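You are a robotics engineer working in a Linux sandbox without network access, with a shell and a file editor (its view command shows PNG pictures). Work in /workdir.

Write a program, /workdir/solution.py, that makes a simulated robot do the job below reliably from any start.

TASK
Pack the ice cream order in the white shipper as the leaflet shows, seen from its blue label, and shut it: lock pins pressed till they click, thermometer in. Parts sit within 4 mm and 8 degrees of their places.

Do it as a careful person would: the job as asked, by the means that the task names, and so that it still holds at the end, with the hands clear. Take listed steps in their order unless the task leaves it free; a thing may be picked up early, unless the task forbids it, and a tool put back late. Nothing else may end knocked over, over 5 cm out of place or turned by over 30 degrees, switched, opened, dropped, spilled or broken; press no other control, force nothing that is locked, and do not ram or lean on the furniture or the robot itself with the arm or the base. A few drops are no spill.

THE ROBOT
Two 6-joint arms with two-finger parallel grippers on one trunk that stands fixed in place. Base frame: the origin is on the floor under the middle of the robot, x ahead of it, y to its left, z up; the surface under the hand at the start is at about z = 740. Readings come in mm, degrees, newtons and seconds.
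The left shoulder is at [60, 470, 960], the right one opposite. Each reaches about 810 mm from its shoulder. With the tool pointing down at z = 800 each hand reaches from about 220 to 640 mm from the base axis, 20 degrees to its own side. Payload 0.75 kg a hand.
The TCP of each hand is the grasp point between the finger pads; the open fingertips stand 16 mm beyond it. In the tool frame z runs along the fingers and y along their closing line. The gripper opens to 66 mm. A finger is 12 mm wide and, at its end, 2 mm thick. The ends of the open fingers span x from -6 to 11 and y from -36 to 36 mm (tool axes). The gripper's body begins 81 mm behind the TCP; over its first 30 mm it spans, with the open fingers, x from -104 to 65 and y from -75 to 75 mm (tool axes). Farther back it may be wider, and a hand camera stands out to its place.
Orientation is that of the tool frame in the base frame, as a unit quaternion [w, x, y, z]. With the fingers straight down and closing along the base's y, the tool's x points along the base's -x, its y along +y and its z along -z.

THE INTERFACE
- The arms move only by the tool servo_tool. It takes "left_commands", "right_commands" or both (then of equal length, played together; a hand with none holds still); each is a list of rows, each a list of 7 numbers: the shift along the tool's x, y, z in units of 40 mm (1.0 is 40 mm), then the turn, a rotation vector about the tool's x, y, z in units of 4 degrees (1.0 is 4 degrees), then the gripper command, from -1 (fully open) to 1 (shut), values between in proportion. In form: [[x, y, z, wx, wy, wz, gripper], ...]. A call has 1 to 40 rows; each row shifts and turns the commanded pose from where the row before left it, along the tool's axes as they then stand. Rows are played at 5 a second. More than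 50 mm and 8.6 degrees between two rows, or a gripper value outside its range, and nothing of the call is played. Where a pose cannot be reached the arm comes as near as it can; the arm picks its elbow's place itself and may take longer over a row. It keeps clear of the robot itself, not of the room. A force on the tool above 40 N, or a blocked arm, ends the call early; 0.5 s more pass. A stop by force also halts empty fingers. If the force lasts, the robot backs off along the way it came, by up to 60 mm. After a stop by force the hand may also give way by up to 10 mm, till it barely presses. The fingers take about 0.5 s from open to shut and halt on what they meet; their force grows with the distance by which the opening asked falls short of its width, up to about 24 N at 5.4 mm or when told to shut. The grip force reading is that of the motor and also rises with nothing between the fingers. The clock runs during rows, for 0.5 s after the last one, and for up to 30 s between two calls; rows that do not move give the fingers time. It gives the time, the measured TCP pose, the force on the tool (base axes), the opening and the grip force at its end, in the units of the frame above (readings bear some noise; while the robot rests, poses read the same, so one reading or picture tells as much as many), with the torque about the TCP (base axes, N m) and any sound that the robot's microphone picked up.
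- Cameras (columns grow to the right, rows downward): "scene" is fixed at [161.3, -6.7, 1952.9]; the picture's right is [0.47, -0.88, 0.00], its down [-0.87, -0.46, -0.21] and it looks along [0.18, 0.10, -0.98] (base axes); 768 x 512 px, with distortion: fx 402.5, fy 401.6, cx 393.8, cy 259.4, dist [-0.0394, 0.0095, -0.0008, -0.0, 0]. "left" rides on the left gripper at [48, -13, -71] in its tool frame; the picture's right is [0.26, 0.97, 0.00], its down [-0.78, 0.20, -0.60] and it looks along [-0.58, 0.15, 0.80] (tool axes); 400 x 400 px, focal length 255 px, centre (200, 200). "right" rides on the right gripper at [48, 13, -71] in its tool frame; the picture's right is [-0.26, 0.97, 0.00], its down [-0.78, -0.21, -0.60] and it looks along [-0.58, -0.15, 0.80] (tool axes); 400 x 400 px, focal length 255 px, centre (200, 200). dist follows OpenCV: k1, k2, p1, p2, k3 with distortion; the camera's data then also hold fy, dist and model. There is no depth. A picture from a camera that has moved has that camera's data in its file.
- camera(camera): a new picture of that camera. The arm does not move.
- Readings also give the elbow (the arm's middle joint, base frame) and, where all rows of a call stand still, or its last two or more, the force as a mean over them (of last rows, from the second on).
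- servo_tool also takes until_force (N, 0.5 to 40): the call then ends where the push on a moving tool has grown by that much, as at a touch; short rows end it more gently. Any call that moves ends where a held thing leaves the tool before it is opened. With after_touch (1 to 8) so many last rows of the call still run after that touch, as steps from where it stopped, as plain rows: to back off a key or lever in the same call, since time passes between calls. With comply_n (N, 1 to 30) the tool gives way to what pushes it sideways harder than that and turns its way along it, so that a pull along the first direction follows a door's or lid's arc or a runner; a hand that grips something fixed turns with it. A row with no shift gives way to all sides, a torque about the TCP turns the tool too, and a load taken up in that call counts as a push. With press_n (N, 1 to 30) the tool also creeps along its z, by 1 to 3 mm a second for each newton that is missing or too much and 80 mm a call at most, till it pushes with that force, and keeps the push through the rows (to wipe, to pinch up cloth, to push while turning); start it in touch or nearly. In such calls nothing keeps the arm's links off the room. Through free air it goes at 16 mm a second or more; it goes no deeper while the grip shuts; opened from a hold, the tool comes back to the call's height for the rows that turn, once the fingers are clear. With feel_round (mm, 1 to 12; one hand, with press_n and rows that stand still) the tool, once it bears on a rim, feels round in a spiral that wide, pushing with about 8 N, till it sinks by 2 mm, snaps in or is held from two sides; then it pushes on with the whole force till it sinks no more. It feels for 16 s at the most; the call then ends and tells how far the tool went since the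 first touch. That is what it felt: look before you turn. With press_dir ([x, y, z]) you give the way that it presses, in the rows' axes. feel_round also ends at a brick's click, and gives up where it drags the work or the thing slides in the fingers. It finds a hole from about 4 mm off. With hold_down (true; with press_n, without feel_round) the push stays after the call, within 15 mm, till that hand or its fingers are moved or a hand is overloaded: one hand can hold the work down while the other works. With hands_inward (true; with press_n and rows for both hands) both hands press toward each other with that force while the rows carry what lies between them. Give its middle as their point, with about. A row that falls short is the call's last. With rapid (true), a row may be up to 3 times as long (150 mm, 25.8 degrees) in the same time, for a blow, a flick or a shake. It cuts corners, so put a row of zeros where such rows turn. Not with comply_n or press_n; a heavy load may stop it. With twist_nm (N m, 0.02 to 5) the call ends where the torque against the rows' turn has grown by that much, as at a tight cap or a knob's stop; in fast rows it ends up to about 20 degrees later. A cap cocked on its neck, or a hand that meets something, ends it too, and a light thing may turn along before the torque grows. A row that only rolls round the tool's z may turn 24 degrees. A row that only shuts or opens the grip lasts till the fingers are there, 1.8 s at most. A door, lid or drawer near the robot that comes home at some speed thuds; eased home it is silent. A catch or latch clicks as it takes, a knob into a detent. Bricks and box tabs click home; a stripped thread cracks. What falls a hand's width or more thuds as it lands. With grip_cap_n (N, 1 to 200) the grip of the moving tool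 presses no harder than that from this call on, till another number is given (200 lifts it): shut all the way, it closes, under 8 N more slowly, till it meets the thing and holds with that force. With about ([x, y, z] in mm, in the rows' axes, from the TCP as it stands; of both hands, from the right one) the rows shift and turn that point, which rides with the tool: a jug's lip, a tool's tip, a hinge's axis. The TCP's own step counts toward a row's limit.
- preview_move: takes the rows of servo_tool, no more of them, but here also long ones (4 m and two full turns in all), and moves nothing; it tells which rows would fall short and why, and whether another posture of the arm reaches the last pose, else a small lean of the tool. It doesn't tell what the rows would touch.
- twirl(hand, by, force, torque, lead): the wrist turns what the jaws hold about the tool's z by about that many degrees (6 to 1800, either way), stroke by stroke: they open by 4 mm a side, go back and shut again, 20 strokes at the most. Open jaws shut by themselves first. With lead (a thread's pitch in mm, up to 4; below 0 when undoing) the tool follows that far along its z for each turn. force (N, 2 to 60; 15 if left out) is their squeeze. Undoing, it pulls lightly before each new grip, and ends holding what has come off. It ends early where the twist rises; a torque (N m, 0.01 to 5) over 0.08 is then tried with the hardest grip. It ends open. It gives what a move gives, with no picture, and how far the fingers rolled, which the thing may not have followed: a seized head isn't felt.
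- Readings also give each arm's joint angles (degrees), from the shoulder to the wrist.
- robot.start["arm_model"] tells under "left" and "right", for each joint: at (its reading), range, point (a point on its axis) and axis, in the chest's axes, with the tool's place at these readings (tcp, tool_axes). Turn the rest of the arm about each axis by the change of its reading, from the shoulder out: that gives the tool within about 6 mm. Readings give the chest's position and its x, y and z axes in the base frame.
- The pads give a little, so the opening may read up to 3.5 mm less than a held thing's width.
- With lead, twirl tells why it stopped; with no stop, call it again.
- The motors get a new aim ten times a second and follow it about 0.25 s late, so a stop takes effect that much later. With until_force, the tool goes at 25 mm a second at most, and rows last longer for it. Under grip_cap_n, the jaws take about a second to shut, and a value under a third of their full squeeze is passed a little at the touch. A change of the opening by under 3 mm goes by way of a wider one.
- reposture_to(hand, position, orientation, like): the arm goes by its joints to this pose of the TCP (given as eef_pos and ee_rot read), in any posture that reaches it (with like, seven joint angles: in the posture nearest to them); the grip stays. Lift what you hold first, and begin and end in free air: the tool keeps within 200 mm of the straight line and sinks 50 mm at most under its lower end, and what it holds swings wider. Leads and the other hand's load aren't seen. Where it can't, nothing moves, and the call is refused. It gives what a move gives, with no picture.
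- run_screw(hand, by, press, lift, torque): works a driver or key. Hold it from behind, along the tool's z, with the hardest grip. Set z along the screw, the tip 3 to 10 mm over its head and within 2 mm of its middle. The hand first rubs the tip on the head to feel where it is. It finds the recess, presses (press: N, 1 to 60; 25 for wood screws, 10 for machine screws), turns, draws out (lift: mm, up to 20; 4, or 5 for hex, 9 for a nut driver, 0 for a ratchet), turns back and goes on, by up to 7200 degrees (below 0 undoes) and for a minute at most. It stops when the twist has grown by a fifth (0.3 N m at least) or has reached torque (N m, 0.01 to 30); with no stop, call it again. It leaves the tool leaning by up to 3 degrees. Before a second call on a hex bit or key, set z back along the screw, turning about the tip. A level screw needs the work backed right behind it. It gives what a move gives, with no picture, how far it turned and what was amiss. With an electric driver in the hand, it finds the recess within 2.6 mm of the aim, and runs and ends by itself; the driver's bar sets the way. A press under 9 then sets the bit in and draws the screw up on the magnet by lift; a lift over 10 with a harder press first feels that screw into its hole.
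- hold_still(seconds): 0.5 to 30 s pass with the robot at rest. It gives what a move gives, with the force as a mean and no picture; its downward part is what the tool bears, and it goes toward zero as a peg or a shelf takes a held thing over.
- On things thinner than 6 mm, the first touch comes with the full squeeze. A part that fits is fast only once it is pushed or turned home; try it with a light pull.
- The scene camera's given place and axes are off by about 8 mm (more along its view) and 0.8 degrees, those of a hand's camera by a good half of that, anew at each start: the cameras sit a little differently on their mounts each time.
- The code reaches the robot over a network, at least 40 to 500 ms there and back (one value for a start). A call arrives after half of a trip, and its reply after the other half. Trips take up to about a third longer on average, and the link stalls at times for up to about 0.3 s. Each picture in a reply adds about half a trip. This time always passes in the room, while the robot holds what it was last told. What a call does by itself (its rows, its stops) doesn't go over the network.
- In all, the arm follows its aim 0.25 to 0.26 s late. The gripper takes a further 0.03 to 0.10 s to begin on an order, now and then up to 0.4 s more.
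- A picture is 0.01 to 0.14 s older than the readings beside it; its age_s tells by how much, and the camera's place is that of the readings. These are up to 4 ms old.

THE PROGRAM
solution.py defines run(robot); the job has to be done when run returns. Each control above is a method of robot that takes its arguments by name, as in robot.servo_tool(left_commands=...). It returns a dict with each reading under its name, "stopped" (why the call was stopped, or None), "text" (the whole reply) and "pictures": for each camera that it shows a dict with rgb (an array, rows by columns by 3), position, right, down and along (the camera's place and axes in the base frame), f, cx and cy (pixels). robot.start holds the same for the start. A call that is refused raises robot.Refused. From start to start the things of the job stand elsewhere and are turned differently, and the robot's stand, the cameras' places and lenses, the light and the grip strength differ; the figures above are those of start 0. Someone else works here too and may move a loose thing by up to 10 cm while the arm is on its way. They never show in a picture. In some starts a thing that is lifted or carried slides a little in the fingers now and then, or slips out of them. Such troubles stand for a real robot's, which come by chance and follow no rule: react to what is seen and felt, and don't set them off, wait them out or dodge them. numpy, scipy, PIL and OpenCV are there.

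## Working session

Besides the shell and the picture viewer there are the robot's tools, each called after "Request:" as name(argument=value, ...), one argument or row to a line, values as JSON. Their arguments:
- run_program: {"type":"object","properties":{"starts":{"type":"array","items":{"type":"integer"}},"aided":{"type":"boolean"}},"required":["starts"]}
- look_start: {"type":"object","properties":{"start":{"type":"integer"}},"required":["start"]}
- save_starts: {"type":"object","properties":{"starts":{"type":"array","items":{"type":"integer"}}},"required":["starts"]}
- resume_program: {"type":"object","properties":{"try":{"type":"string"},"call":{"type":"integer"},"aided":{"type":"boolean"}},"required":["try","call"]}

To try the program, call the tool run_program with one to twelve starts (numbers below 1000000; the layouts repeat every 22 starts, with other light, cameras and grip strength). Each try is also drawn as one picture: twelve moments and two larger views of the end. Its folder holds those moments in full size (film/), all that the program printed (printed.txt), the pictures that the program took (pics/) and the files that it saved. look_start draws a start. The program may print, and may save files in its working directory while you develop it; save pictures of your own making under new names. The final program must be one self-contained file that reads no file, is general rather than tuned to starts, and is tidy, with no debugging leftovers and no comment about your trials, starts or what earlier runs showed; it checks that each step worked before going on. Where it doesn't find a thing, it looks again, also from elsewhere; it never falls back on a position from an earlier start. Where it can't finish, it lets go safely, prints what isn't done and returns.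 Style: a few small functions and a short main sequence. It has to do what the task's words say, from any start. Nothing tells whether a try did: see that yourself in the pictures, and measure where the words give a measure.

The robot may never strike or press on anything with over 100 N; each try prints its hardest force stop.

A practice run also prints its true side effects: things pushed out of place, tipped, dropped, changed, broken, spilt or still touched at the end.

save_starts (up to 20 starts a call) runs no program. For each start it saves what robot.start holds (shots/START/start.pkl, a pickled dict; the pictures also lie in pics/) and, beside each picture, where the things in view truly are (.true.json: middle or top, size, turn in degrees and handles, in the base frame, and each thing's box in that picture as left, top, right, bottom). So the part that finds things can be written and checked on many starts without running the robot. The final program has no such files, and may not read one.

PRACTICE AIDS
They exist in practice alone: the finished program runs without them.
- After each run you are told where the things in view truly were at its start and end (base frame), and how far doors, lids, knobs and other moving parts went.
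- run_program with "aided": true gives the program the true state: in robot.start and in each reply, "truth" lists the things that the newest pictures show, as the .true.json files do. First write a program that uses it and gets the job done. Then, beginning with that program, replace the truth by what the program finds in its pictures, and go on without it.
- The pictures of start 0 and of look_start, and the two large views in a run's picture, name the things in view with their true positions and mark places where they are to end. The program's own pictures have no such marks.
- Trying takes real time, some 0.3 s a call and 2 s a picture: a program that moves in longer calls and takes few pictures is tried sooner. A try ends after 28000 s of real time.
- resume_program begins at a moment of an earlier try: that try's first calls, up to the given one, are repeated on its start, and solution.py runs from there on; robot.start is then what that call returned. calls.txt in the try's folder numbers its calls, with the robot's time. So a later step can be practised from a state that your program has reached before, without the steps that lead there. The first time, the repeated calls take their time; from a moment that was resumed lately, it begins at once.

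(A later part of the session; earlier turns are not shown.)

```bash
cd /workdir && cat src/f_* src/g_* src/h_*
```

```text
# ---------------------------------------------------------------- moving an arm

FRICTION = np.array([0.15, 0.42, 0.38, 0.12, 0.22, 0.18])
GIVE = np.array([0.35, 0.27, 0.18, 0.5, 0.45, 1.0])  # degrees for each N m
PLAY = np.full(6, 0.07)


def camera_pose(position, right, down, along):
    u, _, v = np.linalg.svd(np.transpose([right, down, along]))
    pose = at(*position)
    pose[:3, :3] = u @ v
    return pose


class Arm:
    """An arm whose joints stand off their readings and trail their commands."""

    def __init__(self, robot, belief, name, side):
        self.robot, self.belief, self.name, self.side = robot, belief, name, side
        self.offset, self.play = belief.add([1.5, 1, 1, 3, 1.5, 3]), belief.add(PLAY)
        mount = camera_pose((48, -13 * side, -71), (0.257 * side, 0.9664, 0),
                            (-0.7754, 0.206 * side, -0.597), (-0.5768, 0.1535 * side, 0.8023))
        self.camera = Body(belief, self, mount, (4, 4, 8, 0.6, 0.6, 0.6))
        self.bias, self.friction = np.zeros(6), FRICTION.copy()
        self.other = self.command = self.held = self.grasp = None
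        self.opening, self.angles = OPEN, np.zeros(6)
        self.read(robot.start)

    def read(self, reply):
        """Takes in a reply's readings; the tool's pose gives the joint angles more finely than they read."""
        w, x, y, z = reply[self.name + "_ee_rot"]
        read = at(*reply[self.name + "_eef_pos"])
        read[:3, :3] = Rotation.from_quat([x, y, z, w]).as_matrix()
        angles = np.delete(np.array(reply[self.name + "_joint angles"], float), 2)
        errors = to_step(inv(read) @ tool_pose(self.side, angles + 0.01 * np.eye(7, 6)))
        slopes = (errors[:6] - errors[6]) / 0.01
        angles -= np.linalg.solve(slopes @ slopes.T + 2 * np.eye(6), slopes @ errors[6])
        travel = abs(angles - self.angles).max()
        if travel > 0.06:
            self.belief.reset(self.play, PLAY)
            self.belief.widen(self.offset, np.full(6, 0.002 * np.sqrt(travel)))
        self.angles, self.width = angles, reply[self.name + "_grip_width"]

    @property
    def error(self):
        return self.belief.mean[self.offset] + self.belief.mean[self.play]

    @property
    def joints(self):
        return self.angles + self.error

    @property
    def pose(self):
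        return tool_pose(self.side, self.joints)

    def twists(self):
        twists = np.zeros((6, len(self.belief.mean)))
        frames = zip(link_frames(self.side, self.joints), JOINT_AXES)
        twists[:, self.offset] = twists[:, self.play] = np.transpose(
            [turning(frame, axis) * (-self.side if axis == Z else 1) for frame, axis in frames])
        return twists

    def parts(self):
        """The shapes of the arm with their poses, the two fingers first."""
        frames = link_frames(self.side, self.joints)
        return ([(FINGERS[s], frames[-1] @ at(y=s * self.width / 2)) for s in BOTH] + [(PALM, frames[-1])]
                + [(shape, frames[k]) for k, shape in LINKS.items()])

    def bearing(self, angles, push):
        """How far the command must lead the joints to push down with so many newtons."""
        heights = carry(tool_pose(self.side, angles + np.eye(7, 6)), FINGERTIP)[:, Z]
        return -GIVE * push * np.degrees(heights[:6] - heights[6]) / 1000

    def lead(self, angles, ways=0):
        """The command that holds the joints at these angles against their load, and their friction in these ways."""
        lever = 0.65 * np.sin(np.radians(angles[1] + 11)) + 0.43 * np.sin(np.radians(angles[1] + angles[2]))
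        sag = self.bearing(angles, self.held.kind.weight if self.held else 0) + [0, 1.45 * lever, 0.35, 0, 0, 0]
        return angles + self.bias - sag + ways * (self.friction + [0, 0.65 * abs(sag[1]), 0, 0, 0, 0])

    def take_command(self):
        """Gives the arm a command that is known exactly, where it stands."""
        self.bias = np.array([0, -0.2, 0, 0, 0, 0])
        self.command = tool_pose(self.side, self.lead(self.angles))
        x, y, z, w = Rotation.from_matrix(self.command[:3, :3]).as_quat().tolist()
        with contextlib.suppress(self.robot.Refused):
            self.read(self.robot.reposture_to(hand=self.name, position=self.command[:3, 3].tolist(),
                                              orientation=[w, x, y, z], like=np.insert(self.angles, 2, 0).tolist()))

    def send(self, commands):
        """Plays commanded poses, one for each row."""
        rows = []
        for command in commands:
            for pose in between(self.command, command, 48, 8.3):
                step = to_step(inv(self.command) @ pose) / [40, 40, 40, 4, 4, 4]
                rows.append([*step.tolist(), float(1 - 2 * self.opening / OPEN)])
                self.command = pose
        for first in range(0, len(rows), 40):
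            reply = self.robot.servo_tool(**{self.name + "_commands": rows[first:first + 40]})
            self.read(reply)
            self.other.read(reply)
            if self.held and any(sound in str(reply.get("heard")) for sound in ("snap", "click")):
                self.held.clicked = True
            if reply["stopped"] or "out of reach" in reply["text"]:
                self.take_command()
                raise Trouble(f"the {self.name} arm did not get there ({reply['stopped'] or 'out of reach'})")

    def follow(self, path, learn=True, push=0.0):
        """Goes through true joint angles, leading each joint by its friction, and rests without that lead."""
        stand, ways, commands = self.angles, np.zeros(6), []
        start = self.angles  #D
        path = np.unwrap([stand, *(np.asarray(path) - self.error)], period=360, axis=0)[1:]
        for angles in np.clip(path, JOINT_LOW - 4, JOINT_HIGH + 4):
            moves = abs(angles - stand) > 0.045
            ways, stand = np.where(moves, np.sign(angles - stand), ways), np.where(moves, angles, stand)
            commands.append(self.lead(angles, ways))
        commands += [commands[-1]] * 2 + [self.lead(angles)]
        self.send(tool_pose(self.side, commands + self.bearing(angles, push)))
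        short = np.clip((angles - self.angles) * ways, -0.6, 0.6)
        MOVES.append((self.side, learn, start, angles, self.angles, ways, self.lead(angles) - angles, self.lead(angles, 1) - self.lead(angles)))  #D
        if learn:
            self.bias += short * ways * 0.3
            self.friction = np.clip(self.friction + short * 0.1, FRICTION / 3, FRICTION * 2.5)

    def slide(self, pose, stride=12.0, learn=True):
        """Goes straight to a true pose."""
        path = solve_joints(self.side, between(self.pose, pose, stride))
        if np.isnan(path).any():
            raise Trouble(f"the {self.name} arm does not reach that far")
        self.follow(path, learn)

    def settle(self, pose, leeway, stride=12.0):
        """Goes straight to a true pose and corrects till it is there."""
        for limit in (18, 11, 9, 9):
            self.slide(pose, stride)
            miss = (self.pose - pose)[:3, 3]
            if norm(miss) > limit:
                raise Trouble(f"something is in the {self.name} hand's way")
            if norm(miss * [1, 1, 0.5]) < leeway:
                break

    def grip(self, opening):
        self.opening = float(np.clip(opening, 0, OPEN))
        self.send([self.command] * 2)


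def joint_way(side, start, end):
    """Joint angles from start to end, a row apart; slower at both ends and where the arm is stretched."""
    poses = tool_pose(side, np.linspace(start, end, 9))
    steps = to_step(inv(poses[:-1]) @ poses[1:])
    rows = 8 * max(norm(steps[:, :3], axis=1).max() / 36, norm(steps[:, 3:], axis=1).max() / 7.5, 0.01)
    shares = [0.0]
    while (share := shares[-1]) < 1:
        elbow = start[2] + share * (end[2] - start[2])
        pace = np.clip(min((elbow - 16) / 34, 0.4 + 0.4 * rows * min(share, 1 - share)), 0.25, 1)
        shares.append(min(share + pace / rows, 1))
    return start + np.outer(shares[1:], end - start)


# ---------------------------------------------------------------- the table and what is on it

class Terrain:
    """A map of the heights of shapes on the table."""
    CORNER, SIZE = np.array([100, -900]), np.array([900, 2000])

    def __init__(self, parts):
        heights = np.zeros(self.SIZE[::-1], np.uint8)
        solids = [carry(pose, solid.corners) for shape, pose in parts for solid in shape.solids]
        for corners in sorted(solids, key=lambda corners: corners[:, Z].max()):
            outline = cv2.convexHull((corners[:, :2] - self.CORNER).round().astype(np.int32))
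            cv2.fillConvexPoly(heights, outline, int(np.clip(corners[:, Z].max() - TABLE + 0.5, 0, 255)))
        self.grown = {0: heights}

    def height(self, points, margin=0):
        """The greatest height within the margin of each point."""
        if margin not in self.grown:
            disc = cv2.getStructuringElement(cv2.MORPH_ELLIPSE, (2 * margin + 1,) * 2)
            self.grown[margin] = cv2.dilate(self.grown[0], disc)
        x, y = np.moveaxis(np.clip(points[..., :2] - self.CORNER + 0.5, 0, self.SIZE - 1).astype(int), -1, 0)
        return TABLE + self.grown[margin][y, x]

    def gap(self, points, margin):
        """How far each set of points stays above everything within the margin."""
        return (points[..., Z] - self.height(points, margin)).min(-1)


@dataclass(eq=False)
class Place:
    """Where a thing of a kind may rest, on a host or on the table, with the depth and stations of the way in."""
    kind: Kind
    host: Thing
    local: np.ndarray
    depth: float
    entry: tuple = ()

    @property
    def pose(self):
        return self.host.pose @ self.local if self.host else self.local

    def misfit(self, pose):
        """How far a thing with this pose is from the place, and by what angle."""
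        offset, middle = inv(self.pose) @ pose, self.kind.shape.middle
        cosine = offset[Z, Z] if self.kind.spins == ROUND else min(offset[Z, Z], abs(offset[X, X]))
        return norm(carry(offset, middle) - middle), np.degrees(np.arccos(np.clip(cosine, -1, 1)))


def divider_entry(kind):
    """A divider goes in with one end first; that end is butted against its groove before the other comes down."""
    slant = about(Y, np.degrees(5 / kind.shape.high[X]))
    return at(z=44), at(-2, 0, 35) @ slant, at(-2, 0, 28) @ slant, at(2.5, 0, 28) @ slant, at(2, 0, 18)


# A brick passes the shipper's rim on the inside, then follows the wall down past the inner frame.
BRICK_ENTRY = at(0, -2, 84), at(0, -2, 57), at(0, 1.3, 21)


def leaflet(shipper, lid):
    """The seats in the leaflet's order. The label is on the shipper's -y side, so -x is its left."""
    return ([Place(LONG, shipper, at(z=18), 40, divider_entry(LONG))]
            + [Place(SHORT, shipper, at(33 * s, 0, 18) @ about(Z, 90), 40, divider_entry(SHORT)) for s in BOTH]
            + [Place(CUPS[flavour], shipper, at(x, 33.5 * s, 18), 44)
               for flavour, x in (("strawberry", -66.5), ("chocolate", 0), ("pistachio", 66.5)) for s in BOTH]
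            + [Place(BRICK, shipper, about(Z, yaw) @ at(0, y, 18), 79, BRICK_ENTRY)
               for yaw, y in ((0, 88.5), (180, 88.5), (-90, 121.5), (90, 121.5))]
            + [Place(LID, shipper, at(z=85), 15)]
            + [Place(PIN, shipper, at(169 * s, 0, 70), 27) for s in BOTH]
            + [Place(THERMOMETER, lid, at(z=11.5), 44.5)])


class World:
    def __init__(self, robot):
        self.robot, self.belief, self.things = robot, Belief(), []
        self.left, self.right = self.arms = [Arm(robot, self.belief, *arm) for arm in (("left", 1), ("right", -1))]
        self.left.other, self.right.other = self.right, self.left
        picture = robot.start["pictures"]["scene"]
        stand = camera_pose(*(picture[key] for key in ("position", "right", "down", "along")))
        self.scene = Body(self.belief, None, stand, (8, 8, 18, 0.7, 0.7, 0.7))
        self.shipper, self.lid = self.add("shipper", SHIPPER), self.add("lid", LID)
        self.rack, self.tray = self.add("divider rack", RACK), self.add("brick tray", TRAY)
        self.dividers = [self.add("long divider", LONG)] + [self.add("short divider", SHORT) for _ in BOTH]
        self.bricks = [self.add("ice brick", BRICK) for _ in TRAY_SLOTS]
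        self.cups = [self.add(flavour + " cup", kind) for flavour, kind in CUPS.items() for _ in BOTH]
        self.pins = [self.add("lock pin", PIN) for _ in BOTH]
        self.thermometer = self.add("thermometer", THERMOMETER)
        self.seats = leaflet(self.shipper, self.lid)
        self.room, self.berth, self.reserved = None, None, []

    def add(self, name, kind):
        self.things.append(Thing(self.belief, name, kind))
        return self.things[-1]

    def known(self):
        return [thing for thing in self.things if thing.found and getattr(thing.parent, "found", True)]

    def open_seats(self):
        return [seat for seat in self.seats if all(thing.home is not seat for thing in self.things)]

    def parts(self, *but):
        return [(thing.shape, thing.pose) for thing in self.known() if thing not in but]

    def terrain(self, *but):
        return Terrain(self.parts(self.left.held, self.right.held, *but))

    def picture(self, arm=None, masked=True):
        """A view from an arm's camera, or else from the scene camera."""
        name, camera = (arm.name, arm.camera) if arm else ("scene", self.scene)
        screens = arm.parts()[:2] + arm.other.parts() if arm else self.left.parts() + self.right.parts()
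        return View(self.robot.camera(camera=name)["pictures"][name], camera, screens * masked)

    def match(self, view, thing):
        """Fits one thing; tells whether it is there, or None if it is not in view."""
        share = view.shares[thing] = fit(view, thing, self.parts(thing), MATCH)
        if share is not None:
            thing.misses = 0 if share >= MATCH else thing.misses + 1
        return view.shows(thing)

    def look(self, arm=None):
        """Takes a picture and fits all that it shows, the most telling things first."""
        view = self.picture(arm)
        counts = {thing: Marks(view, thing.shape, thing.pose, []).count for thing in self.known()}
        for thing in sorted(counts, key=lambda thing: (thing.parent in self.arms, -counts[thing])):
            if counts[thing] >= FEW:
                self.match(view, thing)
        seen(self, view)  #D
        return view


# ---------------------------------------------------------------- getting about

def strain(arm, joints):
    """A cost for postures that grows toward the arm's limits and is infinite beyond them."""
    angles = joints - arm.error
    cost = (np.square(np.maximum(45 - angles[..., 2], 0) / 14) + np.square(np.maximum(30 - angles[..., 4], 0) / 12)
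            + np.square(angles[..., 3] / 90) + np.square(angles[..., 5] / 150))
    return np.where(((angles > JOINT_LOW) & (angles < JOINT_HIGH)).all(-1), cost, np.inf)


def homeward(arm, tool):
    """The way from the wrist to the shoulder."""
    return SHOULDER * [1, arm.side, 1] - carry(tool, [0, 0, -HAND])


def reaching(arm, tool, pivot, span):
    """The tool's pose, leant about a pivot as far as it takes to keep the wrist within a span of the shoulder."""
    for _ in range(3):
        way = homeward(arm, tool)
        axis = np.cross(carry(tool, [0, 0, -HAND]) - pivot, unit(way))
        lean = min(np.degrees(max(norm(way) - span, 0) / norm(axis)), 10)
        tool = to_pose(np.r_[pivot, unit(axis) * lean]) @ at(*-pivot) @ tool
    way = homeward(arm, tool)
    return at(*unit(way) * max(norm(way) - span, 0)) @ tool


def raised(arm, pose, height):
    """The pose lifted by a height, without stretching the arm any further if it is near its full length."""
    lifted = at(z=height) @ pose
    return reaching(arm, lifted, lifted[:3, 3], np.clip(norm(homeward(arm, pose)), 596, 600.5))


def holding(arm, pose):
    """The tool's pose that gives the held thing a pose; at the end of the arm's reach the thing leans a little."""
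    return reaching(arm, pose @ inv(arm.held.local), pose[:3, 3], 599)


def hand_points(arm):
    """Points all over the hand and what it holds, in the tool's frame."""
    points = [finger_points(max(arm.width, arm.opening)), PALM_POINTS]
    if arm.held:
        points.append(carry(arm.held.local, arm.held.shape.points[::5]))
    return np.vstack(points)


def elbow_room(arm, joints):
    """How far the arm keeps from the other one in each posture."""
    frames = link_frames(arm.side, joints)
    points = np.concatenate([carry(frames[-1], hand_points(arm)[::3]), carry(frames[-1], PALM.corners),
                             carry(frames[2], LINKS[2].points[::20])], -2)
    others = arm.other.parts() + [(thing.shape, thing.pose) for thing in [arm.other.held] if thing]
    return np.min([shape.distance(carry(inv(pose), points.reshape(-1, 3))).reshape(len(joints), -1).min(1)
                   for shape, pose in others], 0)


def way_to(world, arm, goal):
    """Joint angles up from where the hand is, over everything, and down to a pose."""
    terrain, points = world.terrain(), hand_points(arm)
    for level in TABLE + np.arange(20 if arm.held else 110, 300, 15):
        up, down = (solve_joints(arm.side, np.array([raised(arm, end, height) for height in climb(
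            level - carry(end, points)[:, Z].min())])) for end in (arm.pose, goal))
        over = joint_way(arm.side, up[-1], down[-1])
        if terrain.gap(carry(tool_pose(arm.side, np.vstack([up[-1], over])), points), 22).min() > 20:
            return np.vstack([up, over, down[::-1]])
    raise Trouble(f"the {arm.name} arm has no free way")


def climb(height):
    """Heights for the rows of a rise that begins gently."""
    heights = [0.0]
    while heights[-1] < height:
        heights.append(min(heights[-1] + min(5 + 0.6 * heights[-1], 25), height))
    return heights


def travel(world, arm, goal):
    """Takes the hand to a pose; the other arm steps back first if it is in the way."""
    path = way_to(world, arm, goal)
    if elbow_room(arm, path).min() < 45:
        step_back(world, arm.other)
    arm.follow(path)


def step_back(world, arm):
    arm.follow(way_to(world, arm, at(330, 450 * arm.side, 980) @ about(Y, 180)))


def park(world, arm):
    """Swings the arm off the table, where it hides nothing from the scene camera."""
    arm.follow(way_to(world, arm, at(20, 250 * arm.side, 1020) @ about(Z, -100 * arm.side) @ about(Y, 180)))


FOCUS = np.array([12.0, 0.0, 70.0])


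def viewpoint(world, arm, point, distance, dislike):
    """A cost and a free pose from which the arm's camera sees the point; dislike rates sight lines and postures."""
    yaw, pitch, roll, far = RANDOM.uniform([-180, -30, -20, 0.9], [180, 60, 20, 2.2], (4000, 4)).T
    turns = about(Z, yaw) @ about(X, roll) @ about(Y, 180 - pitch)
    eye = arm.camera.local[:3, 3]
    sights = carry(turns, unit(FOCUS - eye))
    poses = at(*(point - sights * far[:, None] * distance - carry(turns, eye)).T) @ turns
    joints = solve_joints(arm.side, poses)
    costs = strain(arm, joints) / 3 + np.nan_to_num(
        4 * abs(far - 1) + dislike(sights, joints) + abs(joints - arm.joints).max(1) / 120)
    best = np.argsort(costs)[:min(300, np.isfinite(costs).sum())]
    terrain, points = world.terrain(), carry(poses[best], np.vstack([finger_points(OPEN), PALM_POINTS]))
    rays = point - sights[best, None] * np.arange(50, 250, 8)[:, None]
    best = best[(terrain.gap(points, 22) > 25) & (abs(points[..., X] - 445).max(1) < 295) & (terrain.gap(rays, 4) > 0)]
    for k in best:
        if elbow_room(arm, joints[k:k + 1]) > 60:
            if not arm.other.held or elbow_room(arm, way_to(world, arm, poses[k])).min() >= 45:
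                return costs[k], poses[k]
    return np.inf, None


def from_above(sights, joints):
    return 8 * (1 + sights[:, Z])


def aslant(sights, joints):
    return 8 * abs(sights[:, Z] + 0.8)


def inspect(world, point, distance, dislike=from_above):
    """A view of a point by the free arm that can see it best, or else by the scene camera."""
    choices = [(*viewpoint(world, arm, point, distance, dislike), arm) for arm in world.arms if not arm.held]
    _, pose, arm = min(choices, key=lambda choice: choice[0])
    if pose is None:
        return world.look()
    arm.opening = OPEN
    travel(world, arm, pose)
    return world.look(arm)
```

```bash
cd /workdir && cat src/i_* src/j_* src/k_*
```

```text
# ---------------------------------------------------------------- finding things

AREA = (np.array([210.0, -720.0]), np.array([810.0, 880.0]))


def resting_poses(terrain, stance, yaws, area, tile, stride):
    """Groups of poses, tile by tile and yaw by yaw, in which a thing may rest in an area."""
    steps = grid(*[np.arange(0, tile, stride)] * 2)
    for corner in grid(*(np.arange(low, high, tile) for low, high in zip(*area))):
        spots = corner + steps
        heights = terrain.height(spots)
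        for yaw in yaws:
            yield at(*spots.T, heights) @ about(Z, yaw) @ stance


def yaws_for(kind, stance, step):
    """The yaws that make a difference to a thing in a stance."""
    return np.arange(0, 360 / len(kind.spins) if abs(stance[Z, Z]) > 0.9 else 360, step)


def haunts(world, kind, area):
    """For each stance, the groups of poses in which a thing may be in an area."""
    terrain = world.terrain()
    for stance in kind.stances:
        yaws = yaws_for(kind, stance, 24 if kind.shape.radius < 50 else 10)
        yield [*resting_poses(terrain, stance, yaws, area, 210, 10),
               *(np.array([world.rack.pose @ socket]) for socket in kind.sockets if stance is kind.stances[0])]


def candidates(world, thing, views, area):
    """Likely poses of a lost thing in an area, best first, with their ratings."""
    finds, taken = [], world.parts()
    for view in views:
        view.discount(taken)
    for groups in haunts(world, thing.kind, area):
        others = list(taken)
        for rating, pose in hunt(views, thing.shape, groups):
            if all(shape.distance(carry(inv(place) @ pose, thing.shape.bulk)) > 3 for shape, place in others):
                finds.append((rating, pose))
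                others.append((thing.shape, pose))
        finds.sort(key=lambda find: -find[0])
        if finds and finds[0][0] > 0.35 and area is AREA:
            break
    return finds


def find_furniture(world, view):
    """Finds the shipper, the lid and the two trays, with what stands in their slots."""
    for thing, load, slots in ((world.lid, [], []), (world.shipper, [], []),
                               (world.rack, world.dividers, RACK_SLOTS), (world.tray, world.bricks, TRAY_SLOTS)):
        shape = joined([(thing.shape, np.eye(4))] + [(part.shape, slot) for part, slot in zip(load, slots)])
        groups = resting_poses(Terrain([]), np.eye(4), range(0, 360 if load else 180, 12), AREA, 315, 15)
        rating, pose = hunt([view], shape, groups)[0]
        note("furniture", thing.name, rating, to_step(pose))  #D
        thing.put(pose)
        thing.loosen(25, 3)
        for part, slot in zip(load, slots):
            part.put(pose @ slot, thing)
            part.loosen(1.5, 0.5)
        for part in [thing] + load:
            part.found = True
        own, thing.shape = thing.shape, shape
        fit(view, thing, [], 0.3)
        thing.shape = own


def calibrate(world, arm, points):
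    """Learns the errors of an arm and its camera from views of the points in varied postures."""
    fingers, views, postures = Thing(world.belief, "fingers", Kind(fingers_shape(arm.width))), [], []
    fingers.put(arm.pose, arm)

    def sameness(sights, joints):
        return from_above(sights, joints) / 2 + sum(
            3 * np.exp(-norm((joints - other)[:, 3:] / [25, 25, 70], axis=1)) for other in postures)

    for point in points:
        pose = viewpoint(world, arm, point, 380, sameness)
        if pose is not None:
            travel(world, arm, pose)
            if len(views) < 2:
                share = fit(world.picture(arm, masked=False), fingers, [], MATCH)
                note("fingers", share, world.belief.mean[arm.camera.slot])  #D
            views.append(world.look(arm))
            postures.append(arm.joints)
            note("offset", world.belief.mean[arm.offset], np.sqrt(np.diag(world.belief.cov))[arm.offset])  #D
    return views


def inspect(world, point, distance, dislike=from_above):
    """A view of a point by the nearer arm, else by the other."""
    for arm in world.arms[::1 if point[Y] > 0 else -1]:
        view = None if arm.held else look_at(world, arm, point, distance, dislike)
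        if view:
            return view
    return world.look()


def aslant(sights, joints):
    return 8 * abs(sights[:, Z] + 0.8)


def find(world, thing, views, area):
    """Looks closely at the likeliest places of a thing till one proves right."""
    before = thing.pose
    for rating, pose in candidates(world, thing, views, area)[:3]:
        note("candidate", thing.name, rating, to_step(pose))  #D
        if thing is world.shipper and pose[:3, X] @ before[:3, X] < 0:
            pose = pose @ about(Z, 180)
        thing.put(pose)
        thing.loosen(6, 5, 3)
        thing.found = True
        view = inspect(world, thing.middle, 150 + thing.shape.radius, aslant)
        if view.matches.get(thing) and colour_share(view, thing.shape, thing.pose, world.parts(thing)) > 0.3:
            return True
        thing.found = False
    thing.put(before)
    return False


def find_again(world, thing):
    """Searches for a thing near its last place, then all over the table."""
    last = np.r_[np.clip(thing.middle[:2], *AREA), TABLE]
    views = [inspect(world, last, 380), inspect(world, last, 380, aslant)]
    if find(world, thing, views, (last[:2] - 210, last[:2] + 200)):
        return
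    for _ in range(2):
        views = [inspect(world, point, 400) for point in grid([350, 550], range(-400, 700, 250), [TABLE])]
        for arm in world.arms:
            park(world, arm)
        if find(world, thing, [world.look()] + views, AREA):
            return
    raise Trouble(f"the {thing.name} is not to be found")


def find_label(world):
    """Turns the shipper's frame so that the blue label is on its -y side."""
    shipper = world.shipper
    poses = sorted(shipper.pose @ about(Z, [0, 180]), key=lambda pose: -pose[X, Y] - pose[Y, Y])
    for pose in poses * 2:
        shipper.put(pose)
        shipper.loosen(3, 1)
        wanted = unit(pose[:3, :3] @ [0, 1, -1])
        view = inspect(world, carry(pose, LABEL.middle), 280, lambda sights, _: 6 * norm(sights - wanted, axis=1))
        if colour_share(view, LABEL, shipper.pose, world.parts(shipper) + [(LID.shape, pose @ at(z=49))]) > 0.4:
            return
    raise Trouble("the shipper's label is not to be seen")


def survey(world):
    """Finds everything, and learns the arms' errors on the way."""
    for arm in world.arms:
        arm.take_command()
        park(world, arm)
    scene = world.picture()
    find_furniture(world, scene)
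    rack, tray = world.rack.pose, world.tray.pose
    views = calibrate(world, world.left, [world.shipper.middle, world.lid.middle, world.shipper.middle,
                                          *carry(rack, [(130, 0, 0), (-50, 0, 0), (-230, 0, 0)])])[-3:]
    step_back(world, world.left)
    views += calibrate(world, world.right, carry(tray, [(50, 100, 40), (50, 0, 40), (0, 200, 40), (-100, 80, 0),
                                                        (-100, -150, 0), (100, -200, 0)]))[-3:]
    scene.pose = world.scene.pose
    for thing in world.cups + world.pins + [world.thermometer]:
        if not find(world, thing, [scene] + views, AREA):
            find_again(world, thing)
    find_label(world)
    corners = np.vstack([carry(thing.pose, thing.shape.corners) for thing in world.things[:4]])[:, :2]
    world.room = corners.min(0), corners.max(0)


# ---------------------------------------------------------------- choosing grasps and places

HOP = 4.0


def effort(arm, kind, choices, poses, lift):
    """Tool poses for each pose, spin and grasp, and the strain of holding and lifting there."""
    tools = poses[..., None, None, :, :] @ about(Z, kind.spins)[:, None] @ [grasp.pose for grasp in choices]
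    lifted = raised(arm, tools, lift)
    drawn = norm((lifted - tools)[..., :2, 3], axis=-1)
    lean = np.degrees(np.arccos(np.clip(-tools[..., Z, Z], -1, 1)))
    costs = (sum(strain(arm, solve_joints(arm.side, ends)) for ends in (tools, lifted)) / 2
             + np.square(lean / 35) + drawn / 3 + [grasp.cost / 2 for grasp in choices])
    return tools, np.where((lean < 56) & (drawn < 16), costs, np.inf)


def options(arm, kind, choices, pose, lift, terrain, opening):
    """The cost of each spin and grasp for holding a thing at a pose, with the hand's room counted in."""
    tools, costs = effort(arm, kind, choices, pose, lift)
    usable = np.isfinite(costs)
    fingers, palm = carry(tools[usable], finger_points(opening)), carry(tools[usable], PALM_POINTS)
    for points, margin, gap, cost in ((fingers, 1, -3, np.inf), (fingers, 1, 1, 6), (fingers, 4, 1, 1.5),
                                      (fingers, 9, 1, 0.7), (palm, 16, 4, np.inf), (palm, 22, 14, 1)):
        costs[usable] += np.where(terrain.gap(points, margin) < gap, cost, 0)
    return costs


def taking(arm, thing, pose, terrain):
    choices = thing.kind.grasps
    return options(arm, thing.kind, choices, pose, 30, terrain, choices[0].opening)


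def leaving(arm, choices, place, terrain):
    return options(arm, place.kind, choices, place.pose, place.depth + 5, terrain, choices[0].width + 6)


def free_places(world, thing, arms):
    """Places to set a thing aside, those first that the arms reach best."""
    kind, terrain = thing.kind, Terrain(world.parts(thing) + world.reserved)
    places = [Place(kind, world.rack, socket, thing.shape.solids[0].corners[:, Z].max()) for socket in kind.sockets]
    places = [place for place in places if terrain.gap(carry(place.pose, [thing.shape.bulk]), 9) > 0]
    spots = grid(*(np.arange(low + 30, high - 30, 15) for low, high in zip(*world.room)))
    spots = spots[np.argsort(sum(np.square(norm(spots - SHOULDER[:2] * [1, arm.side], axis=1) - 430) for arm in arms))]
    heights = terrain.height(spots)
    level = (heights < TABLE + 10) & (terrain.height(spots, 22) < heights + 2)
    turns = about(Z, yaws_for(kind, kind.stances[0], 30)) @ kind.stances[0] if kind not in (PIN, LONG, SHORT) else []
    for (x, y), height in zip(spots[level], heights[level]):
        for pose in at(x, y, height) @ np.reshape(turns, (-1, 4, 4)):
            points = carry(pose, thing.shape.points[::3])
            inside = (points[:, :2] > world.room[0]).all() and (points[:, :2] < world.room[1]).all()
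            if inside and terrain.height(points, 12).max() < height + 2 < terrain.height(points).min() + 4:
                places.append(Place(kind, None, pose, 0))
        if len(places) > 80:
            break
    return places


def plan(world, thing, place):
    """The arm, the grasp and the target of the next move: to the place or, if need be, to one between."""
    terrain, kind = world.terrain(thing), thing.kind
    starts = {arm: taking(arm, thing, thing.pose, terrain) for arm in world.arms}
    ends = {arm: leaving(arm, kind.grasps, place, terrain).min(0) for arm in world.arms}
    moves = [(starts[arm] + ends[arm], arm, place) for arm in world.arms]
    giver, taker = (min(world.arms, key=lambda arm: costs[arm].min()) for costs in (starts, ends))
    if min(move[0].min() for move in moves) > starts[giver].min() + ends[taker].min() + HOP:
        for stage in free_places(world, thing, (giver, taker)):
            onward = (taking(taker, thing, stage.pose, terrain) + ends[taker]).min() + HOP
            moves.append((starts[giver] + leaving(giver, kind.grasps, stage, terrain).min(0) + onward, giver, stage))
    costs, arm, target = min(moves, key=lambda move: move[0].min())
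    note("plan", thing.name, arm.name, costs.min(), "direct" if target is place else to_step(target.pose))  #D
    return arm, cheapest_grasp(thing, costs), target


def cheapest_grasp(thing, costs):
    if not np.isfinite(costs.min()):
        raise Trouble(f"the {thing.name} cannot be grasped as it lies")
    spin, index = np.unravel_index(costs.argmin(), costs.shape)
    grasp = thing.kind.grasps[index]
    return Grasp(about(Z, thing.kind.spins[spin]) @ grasp.pose, grasp.width, grasp.opening, 0)


# ---------------------------------------------------------------- picking up and putting down

def stand_off(arm, pose):
    return raised(arm, pose @ at(z=-30), 35)


def lose(thing, why):
    thing.put(thing.pose)
    thing.found, thing.home = False, None
    raise Trouble(f"the {thing.name} {why}")


def confirm(world, arm, thing):
    """Looks at a thing, which has to be where it is believed to be."""
    if world.look(arm).matches.get(thing) is False:
        thing.loosen(8, 3, 0 if thing in (world.shipper, world.rack) else 3)
        if not world.look(arm).matches.get(thing):
            lose(thing, "has moved")


def check_hold(arm):
    """Makes sure that the fingers still hold the thing, and allows that it has slid in them."""
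    thing = arm.held
    if not -3.9 < arm.width - arm.grasp.width < 3 or arm.width < 0.6:
        arm.held = None
        lose(thing, "is not in the hand")
    thing.doubt([1.5, 0.15, 1.5, 0.4, 3, 0.25], arm.pose @ at(*FINGERTIP) @ at(z=-4))


def seize(world, arm, thing, grasp):
    """Closes the hand on a thing, and looks at it twice on the way."""
    arm.opening = OPEN
    travel(world, arm, stand_off(arm, thing.pose @ grasp.pose))
    thing.loosen(2, 1)
    confirm(world, arm, thing)
    arm.opening = grasp.opening
    arm.slide(raised(arm, thing.pose @ grasp.pose, 28))
    thing.loosen(1, 0.5)
    confirm(world, arm, thing)
    arm.settle(raised(arm, thing.pose @ grasp.pose, 0), 1.2, 8)
    note("at grasp", to_step(inv(thing.pose @ grasp.pose) @ arm.pose), arm.joints)  #D
    arm.grip(grasp.width + 8)
    arm.grip(0)
    note("gripped", arm.width)  #D


def withdraw(arm):
    """Opens a little and draws the hand clear."""
    arm.grip(arm.width + 9)
    arm.held = None
    arm.slide(raised(arm, arm.pose, 26), 6)
    arm.slide(stand_off(arm, arm.pose), 20)
    arm.grip(OPEN)


def pick(world, arm, thing, grasp):
    seize(world, arm, thing, grasp)
    tip = grasp.pose @ at(*FINGERTIP)
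    slip = to_step(inv(thing.pose @ tip) @ arm.pose @ at(*FINGERTIP)) * [1, 0, 1, 0, 1, 0]
    thing.put(arm.pose @ at(*FINGERTIP) @ inv(tip @ to_pose(slip)), arm)
    thing.doubt([0, 0.3, 0, 0.8, 0, 0.5], arm.pose @ at(*FINGERTIP))
    arm.held, arm.grasp, thing.home, thing.clicked = thing, grasp, None, False
    check_hold(arm)
    arm.slide(raised(arm, arm.pose, 18), 5)
    check_hold(arm)


def witness(world, arm):
    """Has the other arm look at what this one holds, from the side and slantwise to the fingers' closing line."""
    def dislike(sights, _=None):
        return 14 * abs(sights[..., Z] + 0.6) + 4 * abs(abs(unit(sights[..., :2]) @ arm.pose[:2, Y]) - 0.65)

    other, point = arm.other, (arm.held.middle + arm.held.pose[:3, 3]) / 2
    sight = point - other.camera.pose[:3, 3]
    aside = norm(unit(sight) - other.pose[:3, :3] @ unit(FOCUS - other.camera.local[:3, 3]))
    if aside < 0.2 and norm(sight) < 400 and dislike(unit(sight)) < 2.5:
        return world.look(other)
    return look_at(world, other, point, 290, dislike)


def measure(world, arm, place, again=False):
    """Looks how the held thing stands to a place."""
    check_hold(arm)
    if not place.host:
        world.look(arm)
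        return
    place.host.loosen(2, 1)
    view = world.look(arm.other) if again else witness(world, arm)
    if view and view.matches.get(arm.held) is False:
        arm.held.doubt([4, 0.5, 4, 2, 10, 1], arm.pose @ at(*FINGERTIP))
        world.look(arm.other)
    confirm(world, arm, place.host)


def wiggle(arm, pose, size, push):
    """Bears down with the held thing while circling and twisting it about a pose."""
    beat = np.arange(1, 29) * np.pi / 3.5
    swell = size * np.sin(beat / 8)
    poses = pose @ at(swell * np.cos(beat), swell * np.sin(beat)) @ about(Z, 0.4 * swell * np.sin(0.6 * beat))
    arm.follow([solve_joints(arm.side, holding(arm, pose)) for pose in poses], False, push)


def lower(arm, goal):
    """Lets the held thing down to a pose step by step, and works it in where it catches."""
    thing, catches, lead = arm.held, 0, np.zeros(2)
    while catches < 4:
        height = (thing.pose - goal)[Z, 3]
        aim = height - 9 if height > 11 else 0
        arm.slide(holding(arm, at(*lead, aim) @ goal), 3.5, learn=False)
        *astray, left = (thing.pose - goal)[:3, 3]
        note("lower", to_step(inv(goal) @ thing.pose))  #D
        if left < 3 and not aim:
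            return True
        if left < aim + 2:
            lead = np.clip(lead - 0.5 * np.array(astray), -1.5, 1.5)
        elif left > (height + aim) / 2:
            catches += 1
            wiggle(arm, at(z=left) @ goal, 1 + catches, 2 + 2 * catches)
            note("wiggled", to_step(inv(goal) @ thing.pose))  #D
    return False


def press_home(arm):
    """Presses the held pin down ever harder till it clicks."""
    for push in (6, 9, 12, 15, 18, 22, 26):
        if not arm.held.clicked:
            arm.follow([solve_joints(arm.side, raised(arm, arm.pose, -depth)) for depth in (1, 2, 2)], False, push)
            note("pressed", push, to_step(arm.held.pose))  #D
    arm.follow([arm.joints], False)
    return arm.held.clicked


def set_in(world, arm, place, spin):
    """Takes the held thing along the way into a place; tells whether it got there."""
    thing = arm.held
    stations = [place.pose @ station @ spin for station in place.entry] or [at(z=place.depth + 5) @ place.pose @ spin]
    arm.settle(holding(arm, stations[0]), 1.0)
    note("over", to_step(inv(stations[0]) @ thing.pose), "in hand", to_step(thing.local @ arm.grasp.pose), arm.joints.round())  #D
    if not all(lower(arm, station) for station in stations[1:]):
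        return False
    if place.entry:
        measure(world, arm, place, again=True)
        note("entered", to_step(inv(place.pose @ spin) @ thing.pose))  #D
        if abs(thing.pose[Z, X]) > 0.028 and thing.kind is not BRICK:
            return False
    if thing.kind is PIN and place in world.seats:
        return lower(arm, at(z=7.5) @ place.pose @ spin) and press_home(arm)
    return lower(arm, at(z=-1) @ place.pose @ spin)


def release(world, arm, host):
    """Lets go of the held thing and looks how it has come to rest."""
    thing = arm.held
    check_hold(arm)
    thing.put(thing.pose, host)
    thing.loosen(2, 2, 1)
    withdraw(arm)
    if host:
        host.loosen(2, 1)
    world.look(arm.other)
    confirm(world, arm, thing)


def spins_at(world, arm, place):
    """The cost of each spin for setting the held thing down in a place."""
    hold = Grasp(inv(arm.held.local), arm.grasp.width, arm.grasp.opening, 0)
    return leaving(arm, [hold, arm.grasp], place, world.terrain()).min(1)


def put(world, arm, place):
    """Carries the held thing to a place, lines it up by sight and sets it in."""
    costs = spins_at(world, arm, place)
    if not np.isfinite(costs.min()):
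        raise Trouble(f"the {arm.held.name} cannot be set down as it is held")
    spin = about(Z, arm.held.kind.spins[costs.argmin()])

    def over(height):
        return holding(arm, at(z=place.depth + height) @ place.pose @ spin)

    travel(world, arm, over(22))
    for _ in range(5):
        measure(world, arm, place)
        arm.slide(over(12))
        measure(world, arm, place, again=True)
        if set_in(world, arm, place, spin):
            return release(world, arm, place.host)
        arm.slide(over(22), 6)
    raise Trouble(f"the {arm.held.name} does not go in")


def sits(world, thing, place):
    distance, angle = place.misfit(thing.pose)
    note("misfit", thing.name, distance, angle)  #D
    if place not in world.seats:
        return distance < 8
    return distance < 3.3 and angle < 6 and (thing.clicked or thing.kind is not PIN)


def bring(world, thing, place):
    """Gets a thing to a place, in several moves if need be."""
    for _ in range(5):
        if sits(world, thing, place):
            return
        checkpoint(world, thing.name)  #D
        arm, grasp, target = plan(world, thing, place)
        pick(world, arm, thing, grasp)
        put(world, arm, target)
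    raise Trouble(f"the {thing.name} does not stay in its place")
```

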